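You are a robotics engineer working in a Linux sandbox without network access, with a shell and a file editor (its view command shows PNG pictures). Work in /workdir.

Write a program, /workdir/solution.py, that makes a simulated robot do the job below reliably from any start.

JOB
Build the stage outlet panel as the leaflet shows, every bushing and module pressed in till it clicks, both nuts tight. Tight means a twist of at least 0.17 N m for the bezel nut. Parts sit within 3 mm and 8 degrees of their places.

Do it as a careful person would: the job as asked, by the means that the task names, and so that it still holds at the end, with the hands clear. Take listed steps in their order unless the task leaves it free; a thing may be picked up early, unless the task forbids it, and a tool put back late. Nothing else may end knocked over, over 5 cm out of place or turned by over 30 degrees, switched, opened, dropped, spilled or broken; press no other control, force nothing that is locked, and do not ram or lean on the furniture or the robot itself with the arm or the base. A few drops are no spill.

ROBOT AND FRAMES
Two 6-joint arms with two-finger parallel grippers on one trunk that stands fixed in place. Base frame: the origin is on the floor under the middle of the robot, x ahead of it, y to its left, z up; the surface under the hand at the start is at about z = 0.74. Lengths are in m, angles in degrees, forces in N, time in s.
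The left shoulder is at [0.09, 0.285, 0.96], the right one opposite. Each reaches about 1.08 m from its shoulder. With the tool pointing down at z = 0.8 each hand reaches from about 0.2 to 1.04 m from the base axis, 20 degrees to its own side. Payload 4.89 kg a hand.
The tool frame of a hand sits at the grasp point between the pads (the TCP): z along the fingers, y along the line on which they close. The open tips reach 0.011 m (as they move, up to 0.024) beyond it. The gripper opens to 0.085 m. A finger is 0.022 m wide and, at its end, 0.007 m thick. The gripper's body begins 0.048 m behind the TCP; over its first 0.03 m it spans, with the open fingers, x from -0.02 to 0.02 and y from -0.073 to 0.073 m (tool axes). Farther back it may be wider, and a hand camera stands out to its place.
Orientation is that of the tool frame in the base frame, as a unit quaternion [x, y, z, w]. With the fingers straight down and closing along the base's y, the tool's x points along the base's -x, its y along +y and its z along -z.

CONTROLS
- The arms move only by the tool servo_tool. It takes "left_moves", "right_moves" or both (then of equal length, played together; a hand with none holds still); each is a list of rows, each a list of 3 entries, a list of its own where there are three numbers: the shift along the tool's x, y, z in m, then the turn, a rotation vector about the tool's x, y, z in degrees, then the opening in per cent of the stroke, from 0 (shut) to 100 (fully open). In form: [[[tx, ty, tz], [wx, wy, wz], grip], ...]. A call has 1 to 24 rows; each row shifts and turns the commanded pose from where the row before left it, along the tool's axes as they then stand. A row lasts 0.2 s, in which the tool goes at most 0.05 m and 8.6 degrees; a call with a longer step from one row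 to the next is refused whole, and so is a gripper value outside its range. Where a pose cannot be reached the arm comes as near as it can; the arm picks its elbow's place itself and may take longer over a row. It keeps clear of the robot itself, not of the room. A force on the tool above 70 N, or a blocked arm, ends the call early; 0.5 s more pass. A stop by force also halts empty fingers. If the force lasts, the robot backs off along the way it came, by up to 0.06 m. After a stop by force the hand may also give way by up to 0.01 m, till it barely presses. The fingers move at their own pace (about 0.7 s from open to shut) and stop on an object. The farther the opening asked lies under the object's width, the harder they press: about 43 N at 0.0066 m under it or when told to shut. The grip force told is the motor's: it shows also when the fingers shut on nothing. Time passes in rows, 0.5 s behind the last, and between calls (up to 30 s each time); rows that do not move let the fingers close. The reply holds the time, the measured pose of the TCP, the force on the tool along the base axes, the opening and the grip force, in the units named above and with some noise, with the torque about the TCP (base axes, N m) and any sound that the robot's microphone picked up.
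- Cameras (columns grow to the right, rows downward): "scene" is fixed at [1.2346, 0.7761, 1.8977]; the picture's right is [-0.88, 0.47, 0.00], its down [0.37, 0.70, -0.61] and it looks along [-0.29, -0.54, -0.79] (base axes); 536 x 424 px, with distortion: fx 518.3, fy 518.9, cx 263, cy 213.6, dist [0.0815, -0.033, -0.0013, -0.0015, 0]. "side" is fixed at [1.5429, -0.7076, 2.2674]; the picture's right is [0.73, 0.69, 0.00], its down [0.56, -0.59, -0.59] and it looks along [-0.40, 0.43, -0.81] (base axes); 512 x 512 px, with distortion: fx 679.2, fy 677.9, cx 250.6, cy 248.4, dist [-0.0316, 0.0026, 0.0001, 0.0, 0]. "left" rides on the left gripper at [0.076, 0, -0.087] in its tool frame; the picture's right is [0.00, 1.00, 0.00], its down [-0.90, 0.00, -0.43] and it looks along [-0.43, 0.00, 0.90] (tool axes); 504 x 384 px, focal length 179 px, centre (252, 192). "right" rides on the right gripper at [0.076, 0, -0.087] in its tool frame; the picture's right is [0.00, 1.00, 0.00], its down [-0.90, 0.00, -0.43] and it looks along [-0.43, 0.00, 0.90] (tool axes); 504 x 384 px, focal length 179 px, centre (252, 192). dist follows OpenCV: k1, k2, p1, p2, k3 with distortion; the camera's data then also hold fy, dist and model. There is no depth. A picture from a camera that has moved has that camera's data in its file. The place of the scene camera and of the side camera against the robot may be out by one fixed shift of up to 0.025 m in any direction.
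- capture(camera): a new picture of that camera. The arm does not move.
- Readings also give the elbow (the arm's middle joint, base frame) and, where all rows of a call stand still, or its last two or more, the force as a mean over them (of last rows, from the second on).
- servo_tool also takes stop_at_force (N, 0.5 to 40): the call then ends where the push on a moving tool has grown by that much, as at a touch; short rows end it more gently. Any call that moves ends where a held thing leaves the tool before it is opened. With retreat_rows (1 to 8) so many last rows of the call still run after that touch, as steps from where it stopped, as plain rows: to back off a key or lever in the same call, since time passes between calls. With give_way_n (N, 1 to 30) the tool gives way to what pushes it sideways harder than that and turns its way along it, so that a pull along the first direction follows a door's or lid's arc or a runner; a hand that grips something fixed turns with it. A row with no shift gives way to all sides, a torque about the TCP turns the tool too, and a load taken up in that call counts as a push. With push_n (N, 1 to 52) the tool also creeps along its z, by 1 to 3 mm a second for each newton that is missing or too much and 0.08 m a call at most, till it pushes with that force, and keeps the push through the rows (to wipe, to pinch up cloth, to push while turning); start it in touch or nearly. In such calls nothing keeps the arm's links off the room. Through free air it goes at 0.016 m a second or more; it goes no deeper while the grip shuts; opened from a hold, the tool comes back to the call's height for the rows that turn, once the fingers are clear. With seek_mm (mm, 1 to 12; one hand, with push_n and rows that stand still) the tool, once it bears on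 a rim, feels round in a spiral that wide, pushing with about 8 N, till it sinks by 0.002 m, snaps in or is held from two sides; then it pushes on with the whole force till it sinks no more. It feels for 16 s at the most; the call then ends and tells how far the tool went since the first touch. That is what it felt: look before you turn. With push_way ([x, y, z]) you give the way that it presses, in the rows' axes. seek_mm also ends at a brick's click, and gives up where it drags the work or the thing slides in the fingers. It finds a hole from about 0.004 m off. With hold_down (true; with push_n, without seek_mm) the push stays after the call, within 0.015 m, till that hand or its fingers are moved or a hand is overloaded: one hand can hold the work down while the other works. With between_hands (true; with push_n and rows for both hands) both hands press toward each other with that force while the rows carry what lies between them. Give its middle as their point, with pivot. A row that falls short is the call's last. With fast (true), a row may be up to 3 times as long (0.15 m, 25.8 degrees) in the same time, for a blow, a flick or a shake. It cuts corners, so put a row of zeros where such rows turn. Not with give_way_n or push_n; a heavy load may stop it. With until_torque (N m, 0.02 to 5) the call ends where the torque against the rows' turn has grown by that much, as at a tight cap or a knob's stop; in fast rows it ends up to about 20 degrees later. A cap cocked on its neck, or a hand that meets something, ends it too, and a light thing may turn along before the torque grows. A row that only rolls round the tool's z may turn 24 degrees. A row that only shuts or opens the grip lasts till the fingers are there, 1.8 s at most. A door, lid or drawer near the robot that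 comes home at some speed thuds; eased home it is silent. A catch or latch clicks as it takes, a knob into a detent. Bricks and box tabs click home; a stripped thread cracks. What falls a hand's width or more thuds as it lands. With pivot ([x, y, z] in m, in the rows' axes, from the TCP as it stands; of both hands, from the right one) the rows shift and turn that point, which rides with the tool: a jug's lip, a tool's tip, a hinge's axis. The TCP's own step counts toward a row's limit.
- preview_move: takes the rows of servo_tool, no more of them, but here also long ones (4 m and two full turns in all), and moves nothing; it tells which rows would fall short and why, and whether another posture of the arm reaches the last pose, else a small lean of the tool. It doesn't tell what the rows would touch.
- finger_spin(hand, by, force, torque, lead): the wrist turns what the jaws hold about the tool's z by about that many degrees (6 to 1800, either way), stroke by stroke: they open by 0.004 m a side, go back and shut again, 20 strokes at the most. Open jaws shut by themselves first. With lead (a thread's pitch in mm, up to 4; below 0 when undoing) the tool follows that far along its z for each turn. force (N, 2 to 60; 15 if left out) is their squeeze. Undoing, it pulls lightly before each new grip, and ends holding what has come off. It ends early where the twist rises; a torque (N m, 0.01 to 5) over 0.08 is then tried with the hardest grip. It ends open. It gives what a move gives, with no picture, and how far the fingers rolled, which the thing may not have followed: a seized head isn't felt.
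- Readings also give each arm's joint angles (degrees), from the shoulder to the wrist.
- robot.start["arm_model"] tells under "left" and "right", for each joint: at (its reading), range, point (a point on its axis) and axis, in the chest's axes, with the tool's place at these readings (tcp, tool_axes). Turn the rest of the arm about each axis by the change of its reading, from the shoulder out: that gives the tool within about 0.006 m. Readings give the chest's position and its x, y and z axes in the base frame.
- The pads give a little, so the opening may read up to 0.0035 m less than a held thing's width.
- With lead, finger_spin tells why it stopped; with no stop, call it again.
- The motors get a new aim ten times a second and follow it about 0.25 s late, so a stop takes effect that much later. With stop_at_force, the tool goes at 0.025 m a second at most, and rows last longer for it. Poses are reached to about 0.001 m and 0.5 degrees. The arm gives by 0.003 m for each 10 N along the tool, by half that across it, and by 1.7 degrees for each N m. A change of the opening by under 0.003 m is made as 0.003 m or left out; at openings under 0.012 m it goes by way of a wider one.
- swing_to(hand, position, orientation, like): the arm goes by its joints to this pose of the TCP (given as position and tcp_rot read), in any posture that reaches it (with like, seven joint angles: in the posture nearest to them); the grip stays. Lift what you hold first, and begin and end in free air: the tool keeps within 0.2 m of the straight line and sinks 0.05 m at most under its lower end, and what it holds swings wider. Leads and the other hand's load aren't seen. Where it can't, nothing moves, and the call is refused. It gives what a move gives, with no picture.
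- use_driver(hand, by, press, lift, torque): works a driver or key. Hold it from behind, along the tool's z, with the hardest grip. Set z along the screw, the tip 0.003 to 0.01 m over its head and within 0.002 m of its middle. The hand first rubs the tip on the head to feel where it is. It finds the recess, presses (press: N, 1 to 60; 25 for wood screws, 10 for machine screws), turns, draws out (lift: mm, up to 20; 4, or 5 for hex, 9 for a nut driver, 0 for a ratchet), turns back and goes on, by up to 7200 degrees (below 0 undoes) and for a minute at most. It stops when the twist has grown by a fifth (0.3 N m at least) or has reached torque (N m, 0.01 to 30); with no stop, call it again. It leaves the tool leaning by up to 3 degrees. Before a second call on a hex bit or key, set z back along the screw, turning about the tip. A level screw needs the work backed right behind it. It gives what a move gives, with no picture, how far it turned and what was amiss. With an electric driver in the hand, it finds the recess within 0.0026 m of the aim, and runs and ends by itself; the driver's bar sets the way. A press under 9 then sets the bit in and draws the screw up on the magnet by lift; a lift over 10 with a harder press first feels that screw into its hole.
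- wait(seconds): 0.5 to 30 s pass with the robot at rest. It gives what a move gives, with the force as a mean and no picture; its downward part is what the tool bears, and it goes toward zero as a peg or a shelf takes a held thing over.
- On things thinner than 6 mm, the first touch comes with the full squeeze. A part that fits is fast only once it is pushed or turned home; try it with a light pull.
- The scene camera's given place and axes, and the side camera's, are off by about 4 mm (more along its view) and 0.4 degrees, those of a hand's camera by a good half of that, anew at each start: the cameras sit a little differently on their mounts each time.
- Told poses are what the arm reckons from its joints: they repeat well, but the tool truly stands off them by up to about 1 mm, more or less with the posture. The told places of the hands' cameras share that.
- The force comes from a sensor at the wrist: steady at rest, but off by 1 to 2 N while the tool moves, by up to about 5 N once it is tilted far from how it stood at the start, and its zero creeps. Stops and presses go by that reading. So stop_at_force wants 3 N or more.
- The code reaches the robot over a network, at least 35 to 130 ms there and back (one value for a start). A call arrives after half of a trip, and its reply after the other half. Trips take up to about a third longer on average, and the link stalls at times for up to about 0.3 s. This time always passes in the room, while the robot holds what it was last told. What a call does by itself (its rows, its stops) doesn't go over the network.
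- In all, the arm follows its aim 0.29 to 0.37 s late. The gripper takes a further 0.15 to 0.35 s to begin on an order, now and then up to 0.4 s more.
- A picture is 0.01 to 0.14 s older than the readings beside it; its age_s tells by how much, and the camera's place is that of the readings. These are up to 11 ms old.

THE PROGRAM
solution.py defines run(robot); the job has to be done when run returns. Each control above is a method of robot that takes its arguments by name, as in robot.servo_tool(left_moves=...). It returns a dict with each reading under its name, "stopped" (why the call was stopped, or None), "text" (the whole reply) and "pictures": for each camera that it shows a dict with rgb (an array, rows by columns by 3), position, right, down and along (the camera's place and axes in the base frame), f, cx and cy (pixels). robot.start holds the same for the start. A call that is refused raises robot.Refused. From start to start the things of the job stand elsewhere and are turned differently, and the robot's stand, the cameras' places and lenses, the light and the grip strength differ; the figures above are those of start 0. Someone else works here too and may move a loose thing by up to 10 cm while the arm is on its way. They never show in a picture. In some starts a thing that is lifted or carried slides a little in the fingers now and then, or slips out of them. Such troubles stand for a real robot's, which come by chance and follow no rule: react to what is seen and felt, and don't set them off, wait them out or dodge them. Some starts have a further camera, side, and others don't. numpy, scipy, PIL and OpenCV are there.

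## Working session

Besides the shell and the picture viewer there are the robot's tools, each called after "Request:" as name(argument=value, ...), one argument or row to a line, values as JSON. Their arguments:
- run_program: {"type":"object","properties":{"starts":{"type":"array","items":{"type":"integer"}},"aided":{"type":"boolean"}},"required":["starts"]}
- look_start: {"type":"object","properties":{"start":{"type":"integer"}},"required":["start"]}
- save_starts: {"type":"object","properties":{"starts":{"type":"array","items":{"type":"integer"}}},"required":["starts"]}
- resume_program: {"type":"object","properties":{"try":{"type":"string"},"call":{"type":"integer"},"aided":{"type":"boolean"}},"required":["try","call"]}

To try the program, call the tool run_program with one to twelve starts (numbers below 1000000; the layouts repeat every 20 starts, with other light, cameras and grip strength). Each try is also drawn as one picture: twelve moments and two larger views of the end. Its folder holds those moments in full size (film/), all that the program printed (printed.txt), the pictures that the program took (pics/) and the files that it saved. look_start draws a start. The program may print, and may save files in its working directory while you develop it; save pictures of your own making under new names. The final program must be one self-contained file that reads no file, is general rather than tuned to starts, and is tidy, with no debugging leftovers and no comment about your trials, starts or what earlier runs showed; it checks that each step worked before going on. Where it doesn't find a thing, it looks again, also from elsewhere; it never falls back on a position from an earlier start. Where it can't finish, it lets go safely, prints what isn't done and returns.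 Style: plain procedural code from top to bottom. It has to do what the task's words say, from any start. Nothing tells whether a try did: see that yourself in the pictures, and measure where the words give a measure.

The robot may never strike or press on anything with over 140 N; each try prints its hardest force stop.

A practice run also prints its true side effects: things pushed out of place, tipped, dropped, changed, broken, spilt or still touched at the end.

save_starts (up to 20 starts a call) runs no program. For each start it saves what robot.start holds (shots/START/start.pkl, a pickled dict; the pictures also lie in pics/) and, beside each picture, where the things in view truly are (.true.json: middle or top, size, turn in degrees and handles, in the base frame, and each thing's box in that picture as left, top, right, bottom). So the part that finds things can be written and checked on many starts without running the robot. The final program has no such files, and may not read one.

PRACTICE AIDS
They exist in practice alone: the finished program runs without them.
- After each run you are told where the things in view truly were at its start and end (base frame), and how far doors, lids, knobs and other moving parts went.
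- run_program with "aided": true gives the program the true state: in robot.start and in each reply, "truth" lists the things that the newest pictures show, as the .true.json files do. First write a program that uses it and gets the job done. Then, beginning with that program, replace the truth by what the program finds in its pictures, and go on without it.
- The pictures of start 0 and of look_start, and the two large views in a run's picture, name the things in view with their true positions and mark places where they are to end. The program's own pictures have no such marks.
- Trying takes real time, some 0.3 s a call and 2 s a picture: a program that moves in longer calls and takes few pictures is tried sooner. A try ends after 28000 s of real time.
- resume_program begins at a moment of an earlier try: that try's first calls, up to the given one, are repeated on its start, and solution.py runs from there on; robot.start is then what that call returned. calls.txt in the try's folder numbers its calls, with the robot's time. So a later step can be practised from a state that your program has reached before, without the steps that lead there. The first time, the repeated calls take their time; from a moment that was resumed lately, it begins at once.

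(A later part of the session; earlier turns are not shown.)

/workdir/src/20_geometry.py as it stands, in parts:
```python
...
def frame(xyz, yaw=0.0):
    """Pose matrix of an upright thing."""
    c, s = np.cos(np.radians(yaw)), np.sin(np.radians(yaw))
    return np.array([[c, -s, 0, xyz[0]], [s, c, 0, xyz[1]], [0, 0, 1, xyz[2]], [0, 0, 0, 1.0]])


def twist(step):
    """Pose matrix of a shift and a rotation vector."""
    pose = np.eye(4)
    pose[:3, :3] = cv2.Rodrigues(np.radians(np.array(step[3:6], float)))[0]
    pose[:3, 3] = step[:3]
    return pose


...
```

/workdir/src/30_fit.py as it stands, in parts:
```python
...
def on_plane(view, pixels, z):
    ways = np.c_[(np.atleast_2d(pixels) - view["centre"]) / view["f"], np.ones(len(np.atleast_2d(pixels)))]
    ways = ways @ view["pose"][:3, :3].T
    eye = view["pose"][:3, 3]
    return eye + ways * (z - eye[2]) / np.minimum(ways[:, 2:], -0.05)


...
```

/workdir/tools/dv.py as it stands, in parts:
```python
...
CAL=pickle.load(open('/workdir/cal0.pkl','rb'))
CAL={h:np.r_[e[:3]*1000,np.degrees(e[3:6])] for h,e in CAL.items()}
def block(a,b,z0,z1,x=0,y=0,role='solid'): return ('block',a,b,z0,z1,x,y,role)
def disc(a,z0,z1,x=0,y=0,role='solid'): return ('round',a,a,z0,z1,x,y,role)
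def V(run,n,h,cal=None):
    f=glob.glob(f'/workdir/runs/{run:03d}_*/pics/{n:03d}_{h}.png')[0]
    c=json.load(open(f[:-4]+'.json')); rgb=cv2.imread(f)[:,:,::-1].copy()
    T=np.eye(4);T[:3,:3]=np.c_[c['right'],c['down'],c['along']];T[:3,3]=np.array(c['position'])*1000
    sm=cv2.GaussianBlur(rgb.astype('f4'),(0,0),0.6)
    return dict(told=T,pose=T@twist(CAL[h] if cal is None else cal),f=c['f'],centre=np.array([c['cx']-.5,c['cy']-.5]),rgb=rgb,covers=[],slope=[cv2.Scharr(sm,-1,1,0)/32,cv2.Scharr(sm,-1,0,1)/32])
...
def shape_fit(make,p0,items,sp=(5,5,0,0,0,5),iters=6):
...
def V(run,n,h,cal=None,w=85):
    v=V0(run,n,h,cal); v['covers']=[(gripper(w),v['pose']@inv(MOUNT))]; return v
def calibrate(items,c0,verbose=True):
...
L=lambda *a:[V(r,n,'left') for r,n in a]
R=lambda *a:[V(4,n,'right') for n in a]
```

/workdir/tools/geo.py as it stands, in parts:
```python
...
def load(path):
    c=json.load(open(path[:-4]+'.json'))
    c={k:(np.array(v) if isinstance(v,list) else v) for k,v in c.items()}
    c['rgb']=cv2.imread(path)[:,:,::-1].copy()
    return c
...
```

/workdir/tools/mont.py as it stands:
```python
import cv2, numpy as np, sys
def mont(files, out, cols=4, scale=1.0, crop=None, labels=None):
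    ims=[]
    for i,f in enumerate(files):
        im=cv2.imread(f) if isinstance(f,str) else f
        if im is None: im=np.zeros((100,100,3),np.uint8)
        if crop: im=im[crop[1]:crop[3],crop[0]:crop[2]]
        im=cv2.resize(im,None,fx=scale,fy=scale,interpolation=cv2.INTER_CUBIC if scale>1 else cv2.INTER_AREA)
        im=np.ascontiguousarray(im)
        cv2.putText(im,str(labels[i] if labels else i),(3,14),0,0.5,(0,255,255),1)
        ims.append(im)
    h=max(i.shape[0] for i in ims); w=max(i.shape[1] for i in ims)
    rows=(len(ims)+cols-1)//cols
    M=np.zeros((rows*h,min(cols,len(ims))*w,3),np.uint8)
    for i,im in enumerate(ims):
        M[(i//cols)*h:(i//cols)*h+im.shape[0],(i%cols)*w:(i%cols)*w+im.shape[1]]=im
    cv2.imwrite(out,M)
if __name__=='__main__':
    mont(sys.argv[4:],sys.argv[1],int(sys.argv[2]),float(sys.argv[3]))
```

View /workdir/v/a.png

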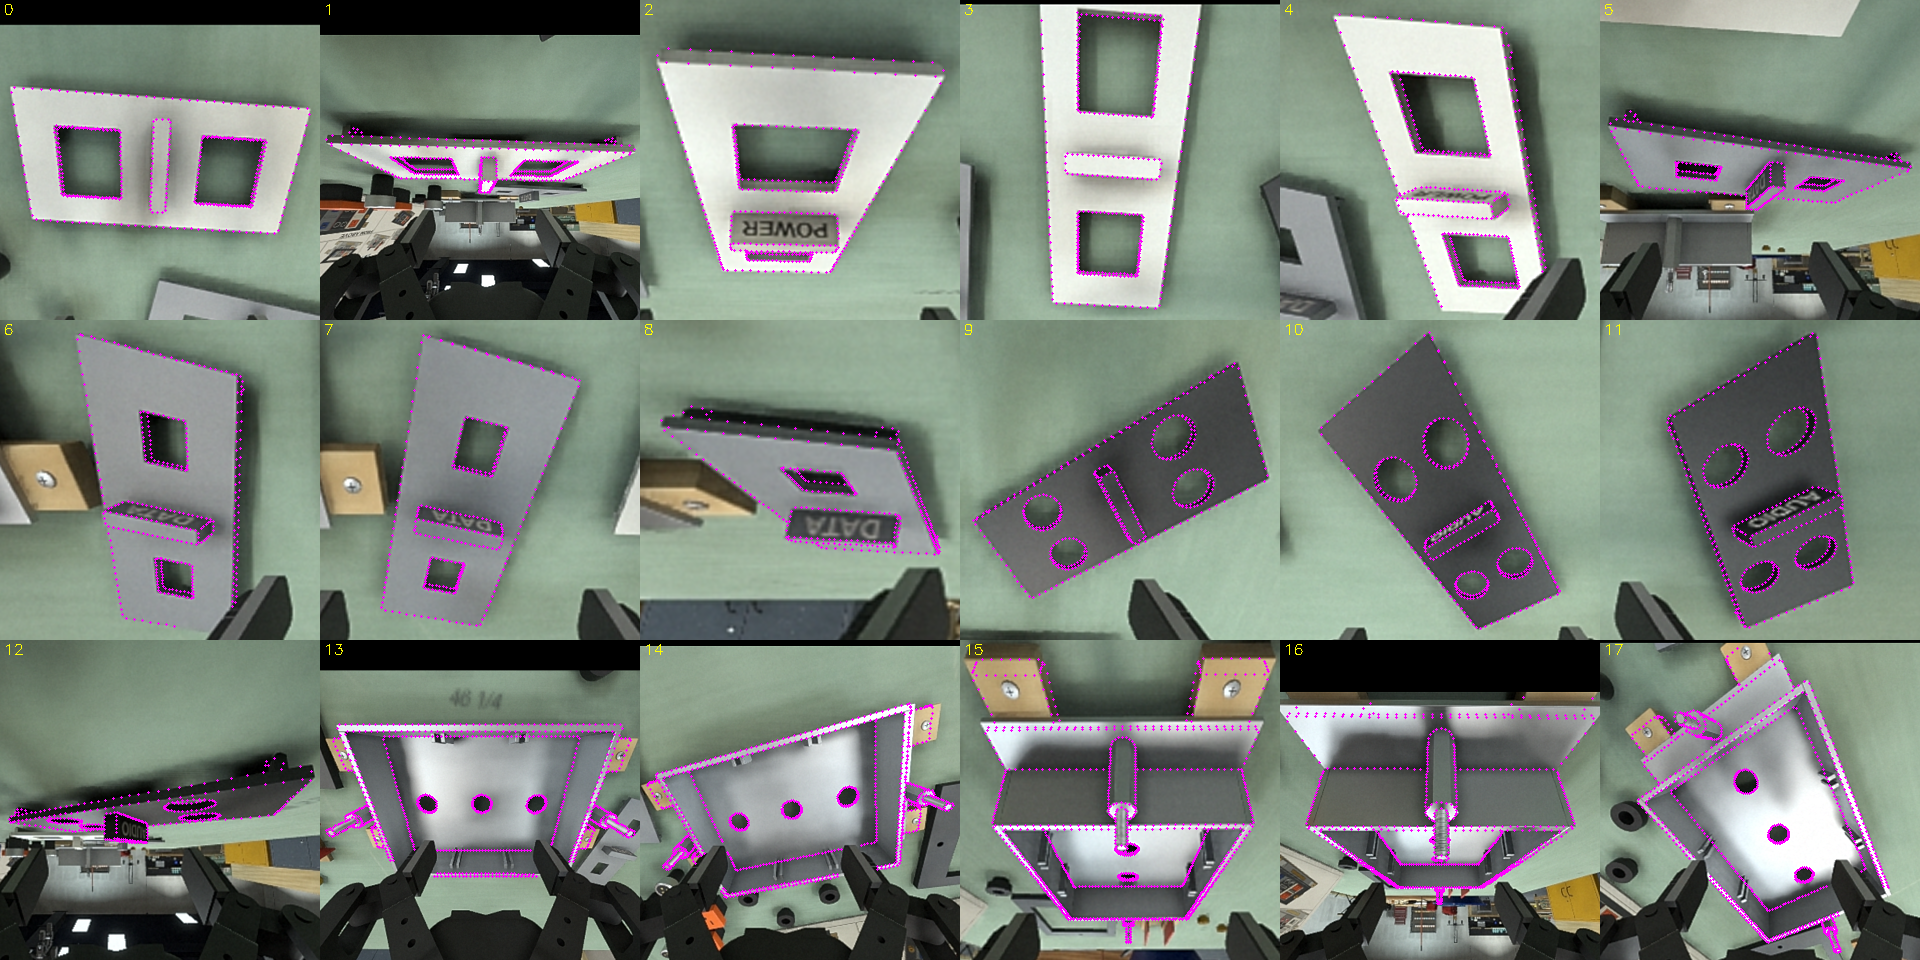

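View /workdir/v/b.png

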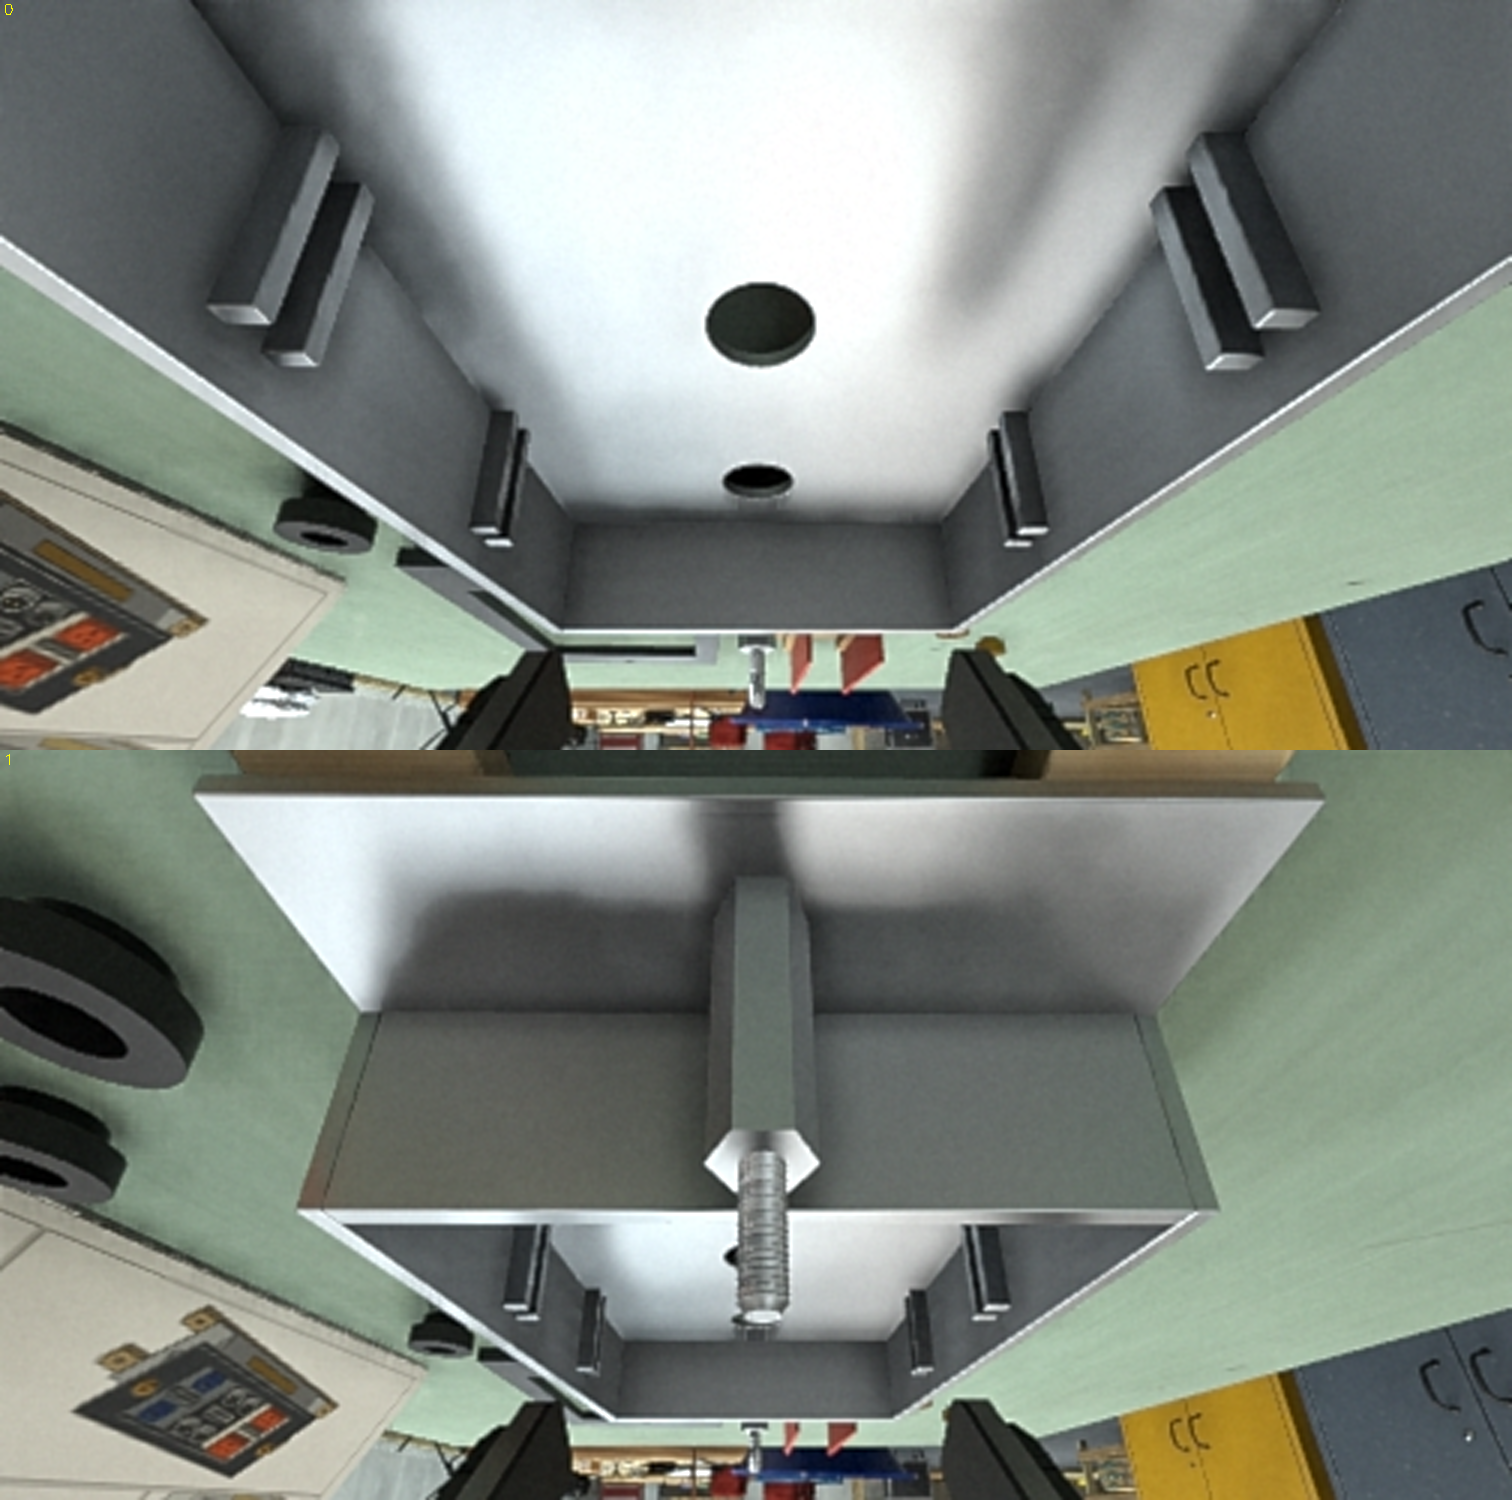

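```bash
cd /workdir; cat > /tmp/g4.py <<'E'
exec(open('/workdir/tools/dv.py').read())
sp=(5,5,2,0,0,5)
bez=lambda p:[block(p[0],p[1],0,p[2]),block(p[3],p[4],0,p[2],role='hole')]+[disc(p[5],0,p[2],0,s*p[6],'hole') for s in (1,-1)]
strip=[block(3,130,0,39)]
allv=(132,134,136,139,141,143,145,148,150,152,155)
for i in range(2): CAL['right']=calibrate([(R(*allv),[block(156,250,0,10)],frame([762,-283,740],-5)),(R(*allv[4:]),strip,frame([895,-275,746])),(R(*allv[4:]),strip,frame([935,-275,746]))],CAL['right'])
ims=shape_fit(bez,[156,250,10,116,180,8,110],[(R(134,136,139,152),frame([762,-283,740],-5))],sp)
v=V(4,155,'right');k=1965/1904/1.3
n=on_plane(v,np.array([[939-634.7,1612-1450.5],[1041-634.7,1483-1450.5]])*k,750);print(n)
ims+=shape_fit(lambda p:[disc(p[0],0,p[1]),disc(p[2],0,p[1],role='hole')],[22,10,6],[(R(145,150,155),frame([*n[0,:2],740.5])),(R(145,150,155),frame([*n[1,:2],740.5]))],(5,5,0,0,0,0))
ims+=shape_fit(lambda p:[block(p[0],p[1],0,p[2])]+[block(p[3],p[1],p[2],p[4],s*20) for s in (1,-1)]+[block(3,130,6,45,s*20) for s in (1,-1)],[85,90,6,10,16],[(R(145,150,152,155),frame([915,-275,740.5]))],sp)
ims+=shape_fit(lambda p:[block(p[0],p[1],0,p[2],sx*p[3],sy*p[4]+t*p[5]) for sx in (1,-1) for sy in (1,-1) for t in (1,-1)]+[disc(21.6,-3,0,0,y*62.2,'hole') for y in (0,-1)],[5,2.5,30,64,31,3.5],[(L((6,46),),frame([865,-1.1,757]))],(1,1,1,0,0,1))
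c=V(6,46,'left')
for px in ([208,305],[260,305],[270,321],[220,321],[265,352],[310,352],[320,365],[275,365],[1268,311],[1318,310],[1254,327],[1218,355],[1206,368]): print(on_plane(c,np.array(px)/3-1/3,787)[0]-[865,-1.1,757],end='')
print()
d=pickle.load(open('shots/0/start.pkl','rb'))
def leaf(x,y,yaw=0): return frame([x,y,740],yaw)@twist([0,0,0,0,60,0])
vs=[V(3,0,'left'),V(3,0,'right'),V(6,36,'left'),V(6,29,'left')]
ims+=shape_fit(lambda p:[block(p[0],p[1],-2,0,-p[0]/2)],[305,420],[(vs,leaf(638,8))],(10,10,10,2,2,2))
print(fit(vs,[block(305,420,-2,0,-305/2)],leaf(638,8),(10,10,10,2,2,2),reaches=(8,6,4,3,2)))
mont(ims,'v/a.png',7,0.85)
E
python3 /tmp/g4.py
```

```text
cal [-0.64 -2.72 -1.76 -0.04  0.1  -0.13] [0.16, 0.13, 0.15, 0.29, 0.65, 0.1, 0.2, 0.24, 0.38, 0.39, 0.38, 0.17, 0.12, 0.15, 0.27, 0.4, 0.37, 0.22, 0.66, 0.35, 0.17, 0.24, 0.21, 0.25, 0.16]
[ 761.69 -282.82  736.49] -4.591152630614009
[ 894.77 -274.79  742.56] 0.022597838142097083
[ 934.78 -274.64  742.37] 0.03472602584111812
cal [-0.65 -2.73 -1.76 -0.04  0.1  -0.13] [0.16, 0.13, 0.16, 0.29, 0.66, 0.1, 0.2, 0.24, 0.37, 0.38, 0.39, 0.17, 0.13, 0.15, 0.28, 0.39, 0.37, 0.22, 0.66, 0.35, 0.17, 0.23, 0.22, 0.26, 0.17]
[ 761.7  -282.82  736.49] -4.5887148017490285
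[ 894.77 -274.79  742.58] 0.023414719509645576
[ 934.78 -274.64  742.39] 0.03414319551418422
[155.94 250.05   9.   120.03 178.05   6.98 110.06] [(array([ 761.82, -282.82,  737.53]), np.float64(-4.6))]
[[1001.18 -276.8   750.  ]
 [1056.52 -344.45  750.  ]]
[22.3   9.45  5.51] [(array([1001.55, -276.3 ,  740.5 ]), np.float64(0.0)), (array([1056.68, -344.05,  740.5 ]), np.float64(0.0))]
[91.83 90.58  4.6   6.92 18.76] [(array([ 914.74, -274.62,  736.6 ]), np.float64(0.0))]
[ 5.59  2.93 31.8  63.64 31.23  3.75] [(array([865.05,  -1.07, 756.89]), np.float64(0.1))]
[-68.29  34.75  30.  ][-61.91  34.79  30.  ][-62.81  32.27  30.  ][-69.17  32.23  30.  ][-68.1  26.8  30. ][-61.95  26.84  30.  ][-62.51  24.31  30.  ][-68.85  24.27  30.  ][62.55 34.62 30.  ][68.6  34.81 30.  ][63.09 32.04 30.  ][62.55 27.03 30.  ][62.95 24.46 30.  ]
[301.56 420.05] [(array([639.61,   8.92, 745.69]), np.float64(0.1))]
(array([[  0.49,  -0.  ,   0.87, 639.23],
       [  0.  ,   1.  ,   0.  ,   9.05],
       [ -0.87,  -0.  ,   0.49, 745.13],
       [  0.  ,   0.  ,   0.  ,   1.  ]]), 0.8079034028540066)
```

View /workdir/v/a.png

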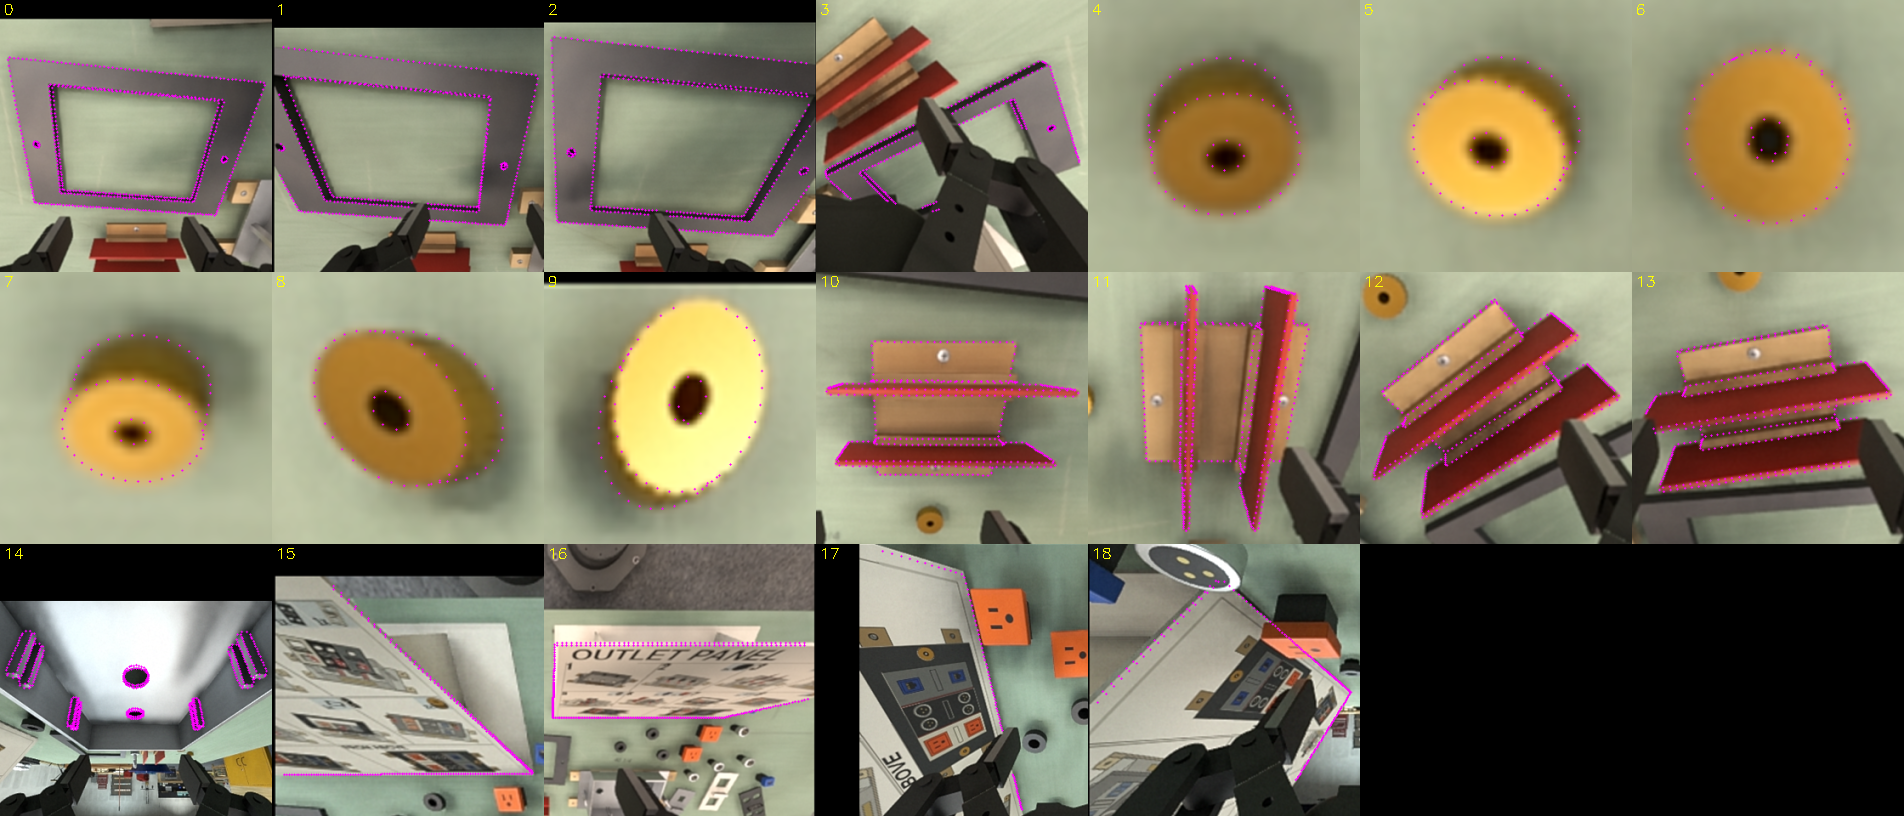

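```bash
cd /workdir && ls -la . dev src tools runs && cat dev/lib1.py && cat src/20_geometry.py src/30_fit.py
```

```text
.:
total 52
drwxr-xr-x 10 agent agent 4096 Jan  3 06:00 .
drwxr-xr-x 22 root  root  4096 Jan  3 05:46 ..
-rw-r--r--  1 agent agent  293 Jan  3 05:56 cal0.pkl
drwxr-xr-x  2 agent agent 4096 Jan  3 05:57 dev
drwxr-xr-x  2 agent agent 4096 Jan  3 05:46 pics
drwxr-xr-x  7 agent agent 4096 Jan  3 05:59 runs
drwxr-xr-x 22 agent agent 4096 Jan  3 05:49 shots
-rw-r--r--  1 agent agent 4336 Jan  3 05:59 solution.py
drwxr-xr-x  2 agent agent 4096 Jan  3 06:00 src
drwxr-xr-x  3 agent agent 4096 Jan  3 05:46 start0
drwxr-xr-x  2 agent agent 4096 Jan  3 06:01 tools
drwxr-xr-x  2 agent agent 4096 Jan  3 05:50 v

dev:
total 28
drwxr-xr-x  2 agent agent 4096 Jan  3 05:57 .
drwxr-xr-x 10 agent agent 4096 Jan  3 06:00 ..
-rw-r--r--  1 agent agent  847 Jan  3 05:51 e1.py
-rw-r--r--  1 agent agent 1891 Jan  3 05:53 e2.py
-rw-r--r--  1 agent agent  696 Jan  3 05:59 e3.py
-rw-r--r--  1 agent agent 1612 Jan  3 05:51 lib0.py
-rw-r--r--  1 agent agent 3640 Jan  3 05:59 lib1.py

runs:
total 28
drwxr-xr-x  7 agent agent 4096 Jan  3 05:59 .
drwxr-xr-x 10 agent agent 4096 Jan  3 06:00 ..
drwxr-xr-x  3 agent agent 4096 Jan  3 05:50 002_start7
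drwxr-xr-x  4 agent agent 4096 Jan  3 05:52 003_start0
drwxr-xr-x  4 agent agent 4096 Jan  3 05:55 004_start0
drwxr-xr-x  4 agent agent 4096 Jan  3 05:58 005_start0
drwxr-xr-x  4 agent agent 4096 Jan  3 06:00 006_start0

src:
total 20
drwxr-xr-x  2 agent agent 4096 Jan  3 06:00 .
drwxr-xr-x 10 agent agent 4096 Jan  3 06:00 ..
-rw-r--r--  1 agent agent 3761 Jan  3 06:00 20_geometry.py
-rw-r--r--  1 agent agent 5925 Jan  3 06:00 30_fit.py

tools:
total 36
drwxr-xr-x  2 agent agent 4096 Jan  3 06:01 .
drwxr-xr-x 10 agent agent 4096 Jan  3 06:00 ..
-rw-r--r--  1 agent agent 3117 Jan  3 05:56 ba.py
-rw-r--r--  1 agent agent 5086 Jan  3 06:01 dv.py
-rw-r--r--  1 agent agent 1061 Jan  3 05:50 geo.py
-rw-r--r--  1 agent agent  948 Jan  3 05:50 mont.py
-rw-r--r--  1 agent agent 1221 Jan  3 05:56 ortho.py
-rw-r--r--  1 agent agent  974 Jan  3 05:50 truth.py
import numpy as np, pickle, json, time
from scipy.spatial.transform import Rotation as Rot
np.set_printoptions(precision=4,suppress=True,linewidth=170)
S={'cmd':{},'g':{'left':100,'right':100},'log':[]}
DOWN=Rot.from_quat([0,1,0,0])
SIDE={'left':1,'right':-1}
def rot(q): return Rot.from_rotvec([q[5],-q[4],0],degrees=True)*Rot.from_euler('z',q[3],degrees=True)*DOWN
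def ik(s,q):
    B=np.array([.06,.42*s,.96]); z=rot(q).apply([0,0,1]); W=np.array(q[:3])-.242*z; d=W-B
    phi=np.arctan2(d[1],d[0])+s*np.arcsin(.134/np.hypot(*d[:2])); u=np.array([np.cos(phi),np.sin(phi),0]); n=np.array([-u[1],u[0],0])
    a=np.cross(z,n);a/=np.linalg.norm(a); W1=W+s*.134*n-.1*a; r=(W1-B)@u;h=W1[2]-B[2];L=np.hypot(r,h)
    if L>.815: return L,None
    el=np.arctan2(h,r)+np.arccos((.425**2+L*L-.392**2)/(2*.425*L)); E=B+.425*(u*np.cos(el)+[0,0,np.sin(el)])
    n=-s*n
    return L,[(B+.138*n,E+.138*n,.055),(E+.138*n,E,.06),(E+.007*n,W1+.007*n,.04),(W1,W1+.134*n,.045),(W1+.134*n,W,.045)]
def clear(caps,xb=.638,y0=-.2,y1=.215):
    o=[]
    for a,b,r in caps:
        P=np.linspace(a,b,60)-[xb,0,.74]; up=np.array([-.5,0,.866])
        Q=np.clip(P@up,0,.30)[:,None]*up; Q[:,1]=np.clip(P[:,1],y0,y1)
        o.append(np.linalg.norm(P-Q,axis=1).min()-r)
    return np.array(o)
def note(r):
    S['r']={**S.get('r',{}),**r}
    S['log'].append({k:v for k,v in r.items() if k!='pictures'})
    return r
def meas(h):
    r=S['r']; R=Rot.from_quat(r[h+'_tcp_rot']); z=R.apply([0,0,1])
    s=np.hypot(z[0],z[1]); lean=z[:2]/max(s,1e-9)*np.degrees(np.arctan2(s,-z[2]))
    yaw=(Rot.from_rotvec([lean[1],-lean[0],0],degrees=True).inv()*R*DOWN.inv()).as_rotvec(degrees=True)[2]
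    j=r[h+'_joint angles']; y0=SIDE[h]*(j[6]-j[0]); yaw+=360*np.round((y0-yaw)/360)
    return np.array([*r[h+'_position'],yaw,*lean])
def begin(robot):
    S['robot']=robot; note(robot.start)
    for h in SIDE: S['cmd'][h]=meas(h)
def rows_to(q0,q1,g,step,ang):
    d=q1-q0
    n=max(1,int(np.ceil(np.linalg.norm(d[:3])/step-1e-9)),int(np.ceil((abs(d[3])+np.hypot(d[4],d[5]))/ang-1e-9)))
    rows=[]
    for i in range(n):
        a,b=q0+d*i/n,q0+d*(i+1)/n; Ra=rot(a).inv()
        rows.append([Ra.apply(b[:3]-a[:3]).tolist(),(Ra*rot(b)).as_rotvec(degrees=True).tolist(),float(g)])
    return rows
KNOWN=('t:','left_','right_','chest','left joints allow','right joints allow')
def show(tag,h,r):
    extra=[l for l in r['text'].split('\n') if not l.startswith(KNOWN)]
    e=meas(h)-S['cmd'][h]; e[:3]*=1000
    print(tag,h[0],meas(h),'err',e.round(1),'F',r[h+'_ft_force'],'T',r[h+'_wrist_torque'],'op',r[h+'_opening'],r[h+'_grip_force'],'t',r['t'],*extra)
def move(h,q=None,g=None,step=0.045,ang=8.0,still=0,d=None,**kw):
    q0=S['cmd'][h]
    q=q0.copy() if q is None else np.array(list(q)+list(q0[len(q):]),float)
    if d is not None: q[:len(d)]+=d
    if g is not None: S['g'][h]=min(100,g/0.085*100)
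    g=S['g'][h]
    for a in np.linspace(q0,q,8)[1:]:
        L,c=ik(SIDE[h],a)
        assert c is not None and clear(c).min()>0.03,('unreachable',a,L,c and clear(c))
    rows=rows_to(q0,q,g,step,ang)+[[[0,0,0],[0,0,0],g]]*still
    for i in range(0,len(rows),24):
        r=note(S['robot'].servo_tool(**{h+'_moves':rows[i:i+24]},**kw))
        if r['stopped']: break
    S['cmd'][h]=q
    show('move',h,r)
    if r['stopped'] or 'push_n' in kw or 'give_way_n' in kw: S['cmd'][h]=meas(h)
    else:
        assert np.linalg.norm(meas(h)[:3]-q[:3])<0.02
        if np.linalg.norm(r[h+'_ft_force'])<3: S['cmd'][h]=q+0.35*(meas(h)-q)
    return r
def cap(c):
    r=note(S['robot'].capture(camera=c)); return r['pictures'][c]
def dump(): pickle.dump(S['log'],open('log.pkl','wb'))
# ------------------------------------------------------------------ geometry

def frame(xyz, yaw=0.0):
    """Pose matrix of an upright thing."""
    c, s = np.cos(np.radians(yaw)), np.sin(np.radians(yaw))
    return np.array([[c, -s, 0, xyz[0]], [s, c, 0, xyz[1]], [0, 0, 1, xyz[2]], [0, 0, 0, 1.0]])


def twist(step):
    """Pose matrix of a shift and a rotation vector."""
    pose = np.eye(4)
    pose[:3, :3] = cv2.Rodrigues(np.radians(np.array(step[3:6], float)))[0]
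    pose[:3, 3] = step[:3]
    return pose


def apply(pose, points):
    return np.asarray(points, float) @ pose[:3, :3].T + pose[:3, 3]


def yaw_of(pose):
    return np.degrees(np.arctan2(pose[1, 0], pose[0, 0]))


def tilt_of(pose):
    return np.degrees(np.arccos(np.clip(pose[2, 2], -1, 1)))


def wrap(angle, period=360.0):
    return (angle + period / 2) % period - period / 2


def outline(prism, step):
    """Points round a prism's cross-section, and the tangents there."""
    shape, a, b, _, _, x, y, _ = prism
    if shape == "round":
        t = np.linspace(0, 2 * np.pi, max(8, int(np.pi * a / step)), endpoint=False)
        return np.c_[x + a / 2 * np.cos(t), y + a / 2 * np.sin(t)], np.c_[-np.sin(t), np.cos(t)]
    corners = np.array([[a, -b], [a, b], [-a, b], [-a, -b], [a, -b]]) / 2 + [x, y]
    points, tangents = [], []
    for p, q in zip(corners, corners[1:]):
        n = max(1, int(norm(q - p) / step))
        points.append(p + (q - p) * (np.arange(n)[:, None] + 0.5) / n)
        tangents.append(np.tile((q - p) / norm(q - p), (n, 1)))
    return np.vstack(points), np.vstack(tangents)


def crossing(prism, starts, ways, grow):
    """Where rays enter and leave a prism, as fractions of their length."""
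    shape, a, b, z0, z1, x, y, _ = prism
    p = starts - [x, y, (z0 + z1) / 2]
    half = np.array([a, b, z1 - z0]) / 2 + grow
    ways = np.where(abs(ways) < 1e-9, 1e-9, ways)
    near, far = (-half * np.sign(ways) - p) / ways, (half * np.sign(ways) - p) / ways
    if shape == "round":
        square = (ways[:, :2] ** 2).sum(1)
        middle = -(p[:, :2] * ways[:, :2]).sum(1) / square
        reach = middle ** 2 - ((p[:, :2] ** 2).sum(1) - half[0] ** 2) / square
        reach = np.sign(reach) * np.sqrt(abs(reach))
        near[:, 0], far[:, 0] = middle - reach, middle + reach
    return np.maximum(near.max(1), 0), np.minimum(far.min(1), 1)


def hidden(model, pose, points, eye, grow=-0.05):
    """Which points a thing hides from the eye."""
    back = inv(pose)
    starts = apply(back, points)
    ways = apply(back, eye) - starts
    holes = [crossing(p, starts, ways, [-grow, -grow, abs(grow) + 0.1]) for p in model if p[7] == "hole"]
    covered = np.zeros(len(points), bool)
    for prism in model:
        if prism[7] in ("solid", "plain"):
            enter, leave = crossing(prism, starts, ways, grow)
            hit = enter < leave
            for opens, closes in holes:
                hit &= ~((opens <= enter) & (closes >= leave))
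            covered |= hit
    return covered


def prism_distance(prism, points):
    shape, a, b, z0, z1, x, y, _ = prism
    p = points - [x, y, (z0 + z1) / 2]
    if shape == "round":
        out = np.c_[np.hypot(p[:, 0], p[:, 1]) - a / 2, abs(p[:, 2]) - (z1 - z0) / 2]
    else:
        out = abs(p) - np.array([a, b, z1 - z0]) / 2
    return norm(np.maximum(out, 0), axis=1) + np.minimum(out.max(1), 0)


def distance(model, pose, points):
    """Signed distance of points from a thing."""
    local = apply(inv(pose), points)
    gap = np.min([prism_distance(p, local) for p in model if p[7] in ("solid", "plain")], axis=0)
    for p in model:
        if p[7] == "hole":
            gap = np.maximum(gap, -prism_distance(p[:3] + (p[3] - 10, p[4] + 10) + p[5:], local))
    return gap


# ------------------------------------------------------------------ fitting models to pictures

def project(view, points):
    p = apply(inv(view["pose"]), points)
    return p[..., :2] / np.maximum(p[..., 2:], 1.0) * view["f"] + view["centre"]


def on_plane(view, pixels, z):
    ways = np.c_[(np.atleast_2d(pixels) - view["centre"]) / view["f"], np.ones(len(np.atleast_2d(pixels)))]
    ways = ways @ view["pose"][:3, :3].T
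    eye = view["pose"][:3, 3]
    return eye + ways * (z - eye[2]) / np.minimum(ways[:, 2:], -0.05)


def sample(image, pixels):
    pixels = np.asarray(pixels, np.float32)
    flat = pixels.reshape(len(pixels), -1, 2)
    found = cv2.remap(image, flat[..., 0], flat[..., 1], cv2.INTER_CUBIC, borderMode=cv2.BORDER_REPLICATE)
    return found.reshape(pixels.shape[:-1] + image.shape[2:])


def in_sight(view, points, others=()):
    """Which points lie in the picture, clear of the gripper and of other things."""
    pixels = project(view, points)
    seen = ((pixels > 5) & (pixels < np.array(view["rgb"].shape[1::-1]) - 6)).all(1)
    for model, pose in list(view["covers"]) + list(others):
        seen &= ~hidden(model, pose, points, view["pose"][:3, 3], 1.0)
    return seen


def visible_edges(view, model, pose, others=(), step=2.0):
    """Points on the model's edges that the camera can see, and their tangents, in the model's frame."""
    eye = apply(inv(pose), view["pose"][:3, 3])
    points, tangents = [], []
    for prism in model:
        shape, a, b, z0, z1, x, y, role = prism
        if role == "plain":
            continue
        ring, along = outline(prism, step if max(a, b) < 50 else 2 * step)
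        for z in {z0, z1}:
            points.append(np.c_[ring, np.full(len(ring), z)])
            tangents.append(np.c_[along, np.zeros(len(ring))])
        if role == "solid":
            if shape == "round":
                bearing = np.arctan2(eye[1] - y, eye[0] - x)
                t = bearing + np.array([-1, 1]) * np.arccos(a / max(a, 2 * np.hypot(eye[0] - x, eye[1] - y)))
                posts = np.c_[np.cos(t), np.sin(t)] * a / 2
            else:
                posts = np.array([[a, b], [a, -b], [-a, b], [-a, -b]]) / 2
            for z in np.arange(z0 + step, z1 - step / 2, step):
                points.append(np.c_[posts + [x, y], np.full(len(posts), z)])
                tangents.append(np.tile([0, 0, 1.0], (len(posts), 1)))
    points, tangents = np.vstack(points), np.vstack(tangents)
    seen = ~hidden(model, np.eye(4), points, eye) & in_sight(view, apply(pose, points), others)
    return points[seen], tangents[seen]


def edge_normals(view, pose, points, tangents):
    pixels = project(view, apply(pose, points))
    along = project(view, apply(pose, points + 0.1 * tangents)) - pixels
    along /= norm(along, axis=1, keepdims=True) + 1e-9
    return pixels, along[:, ::-1] * [1, -1]


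def match_edges(view, pose, points, tangents, reach):
    """The picture's edges next to the model's: their pixels, normals and weights."""
    pixels, normals = edge_normals(view, pose, points, tangents)
    steps = np.arange(-reach - 1, reach + 1.01, 0.5)
    slope = sample(view["slope"][0], pixels[:, None] + steps[:, None] * normals[:, None]) * normals[:, None, :1]
    slope += sample(view["slope"][1], pixels[:, None] + steps[:, None] * normals[:, None]) * normals[:, None, 1:]
    slope = norm(slope, axis=2)
    peaks = (slope[:, 1:-1] >= slope[:, :-2]) & (slope[:, 1:-1] > slope[:, 2:])
    best = np.argmax(peaks * slope[:, 1:-1] * np.exp(-(steps[1:-1] / reach) ** 2 * 1.5), axis=1)
    rows = np.arange(len(points))
    before, peak, after = slope[rows, best], slope[rows, best + 1], slope[rows, best + 2]
    offset = steps[best + 1] + 0.25 * np.clip((after - before) / np.maximum(2 * peak - before - after, 1e-6), -1, 1)
    found = pixels + offset[:, None] * normals
    weights = peaks[rows, best] * peak ** 2 / (peak ** 2 + 10.0 ** 2)
    # Edges that run close together blur into one, so they count for less.
    apart = pixels[None] - pixels[:, None]
    across = abs((apart * normals[:, None]).sum(2))
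    crowded = (norm(apart, axis=2) < 3.2) & (across > 0.7) & (across < 2.6) & (abs(normals @ normals.T) > 0.92)
    return found, normals, weights * np.where(crowded.any(1), 0.25, 1.0)


def solve(misses, weights, spreads, start, scale):
    """Robust least squares on misses(x), with x held near zero by its spreads."""
    x, spreads = np.array(start, float), np.array(spreads, float)
    free = np.flatnonzero(spreads)
    base = misses(x)
    slopes = np.stack([(misses(x + 0.01 * np.eye(len(x))[i]) - base) / 0.01 for i in free], axis=1)
    step = np.zeros(len(free))
    for _ in range(5):
        w = weights / (1 + ((base + slopes @ step) / scale) ** 2)
        normal = slopes.T @ (slopes * w[:, None]) + np.diag(spreads[free] ** -2)
        step = -np.linalg.solve(normal, slopes.T @ (w * base) + x[free] / spreads[free] ** 2)
    x[free] += step
    return x


def fit(views, model, pose, spreads, others=(), reaches=(4, 3, 2, 1.5, 1.5)):
    """Refines a pose on the edges in the views. Gives the pose and the share of edges that agree."""
    x = np.zeros(6)
    for reach in reaches:
        now, matches = pose @ twist(x), []
        for view in views:
            points, tangents = visible_edges(view, model, now, others)
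            if len(points) > 8:
                matches.append((view, points) + match_edges(view, now, points, tangents, reach))
        if not matches:
            return pose, 0.0

        def misses(step):
            return np.concatenate([((project(v, apply(pose @ twist(step), p)) - found) * normals).sum(1)
                                   for v, p, found, normals, _ in matches])

        weights = np.concatenate([m[4] for m in matches])
        x = solve(misses, weights, spreads, x, reach / 3)
    return pose @ twist(x), float(np.mean((abs(misses(x)) < 0.9) & (weights > 0.08)))
```

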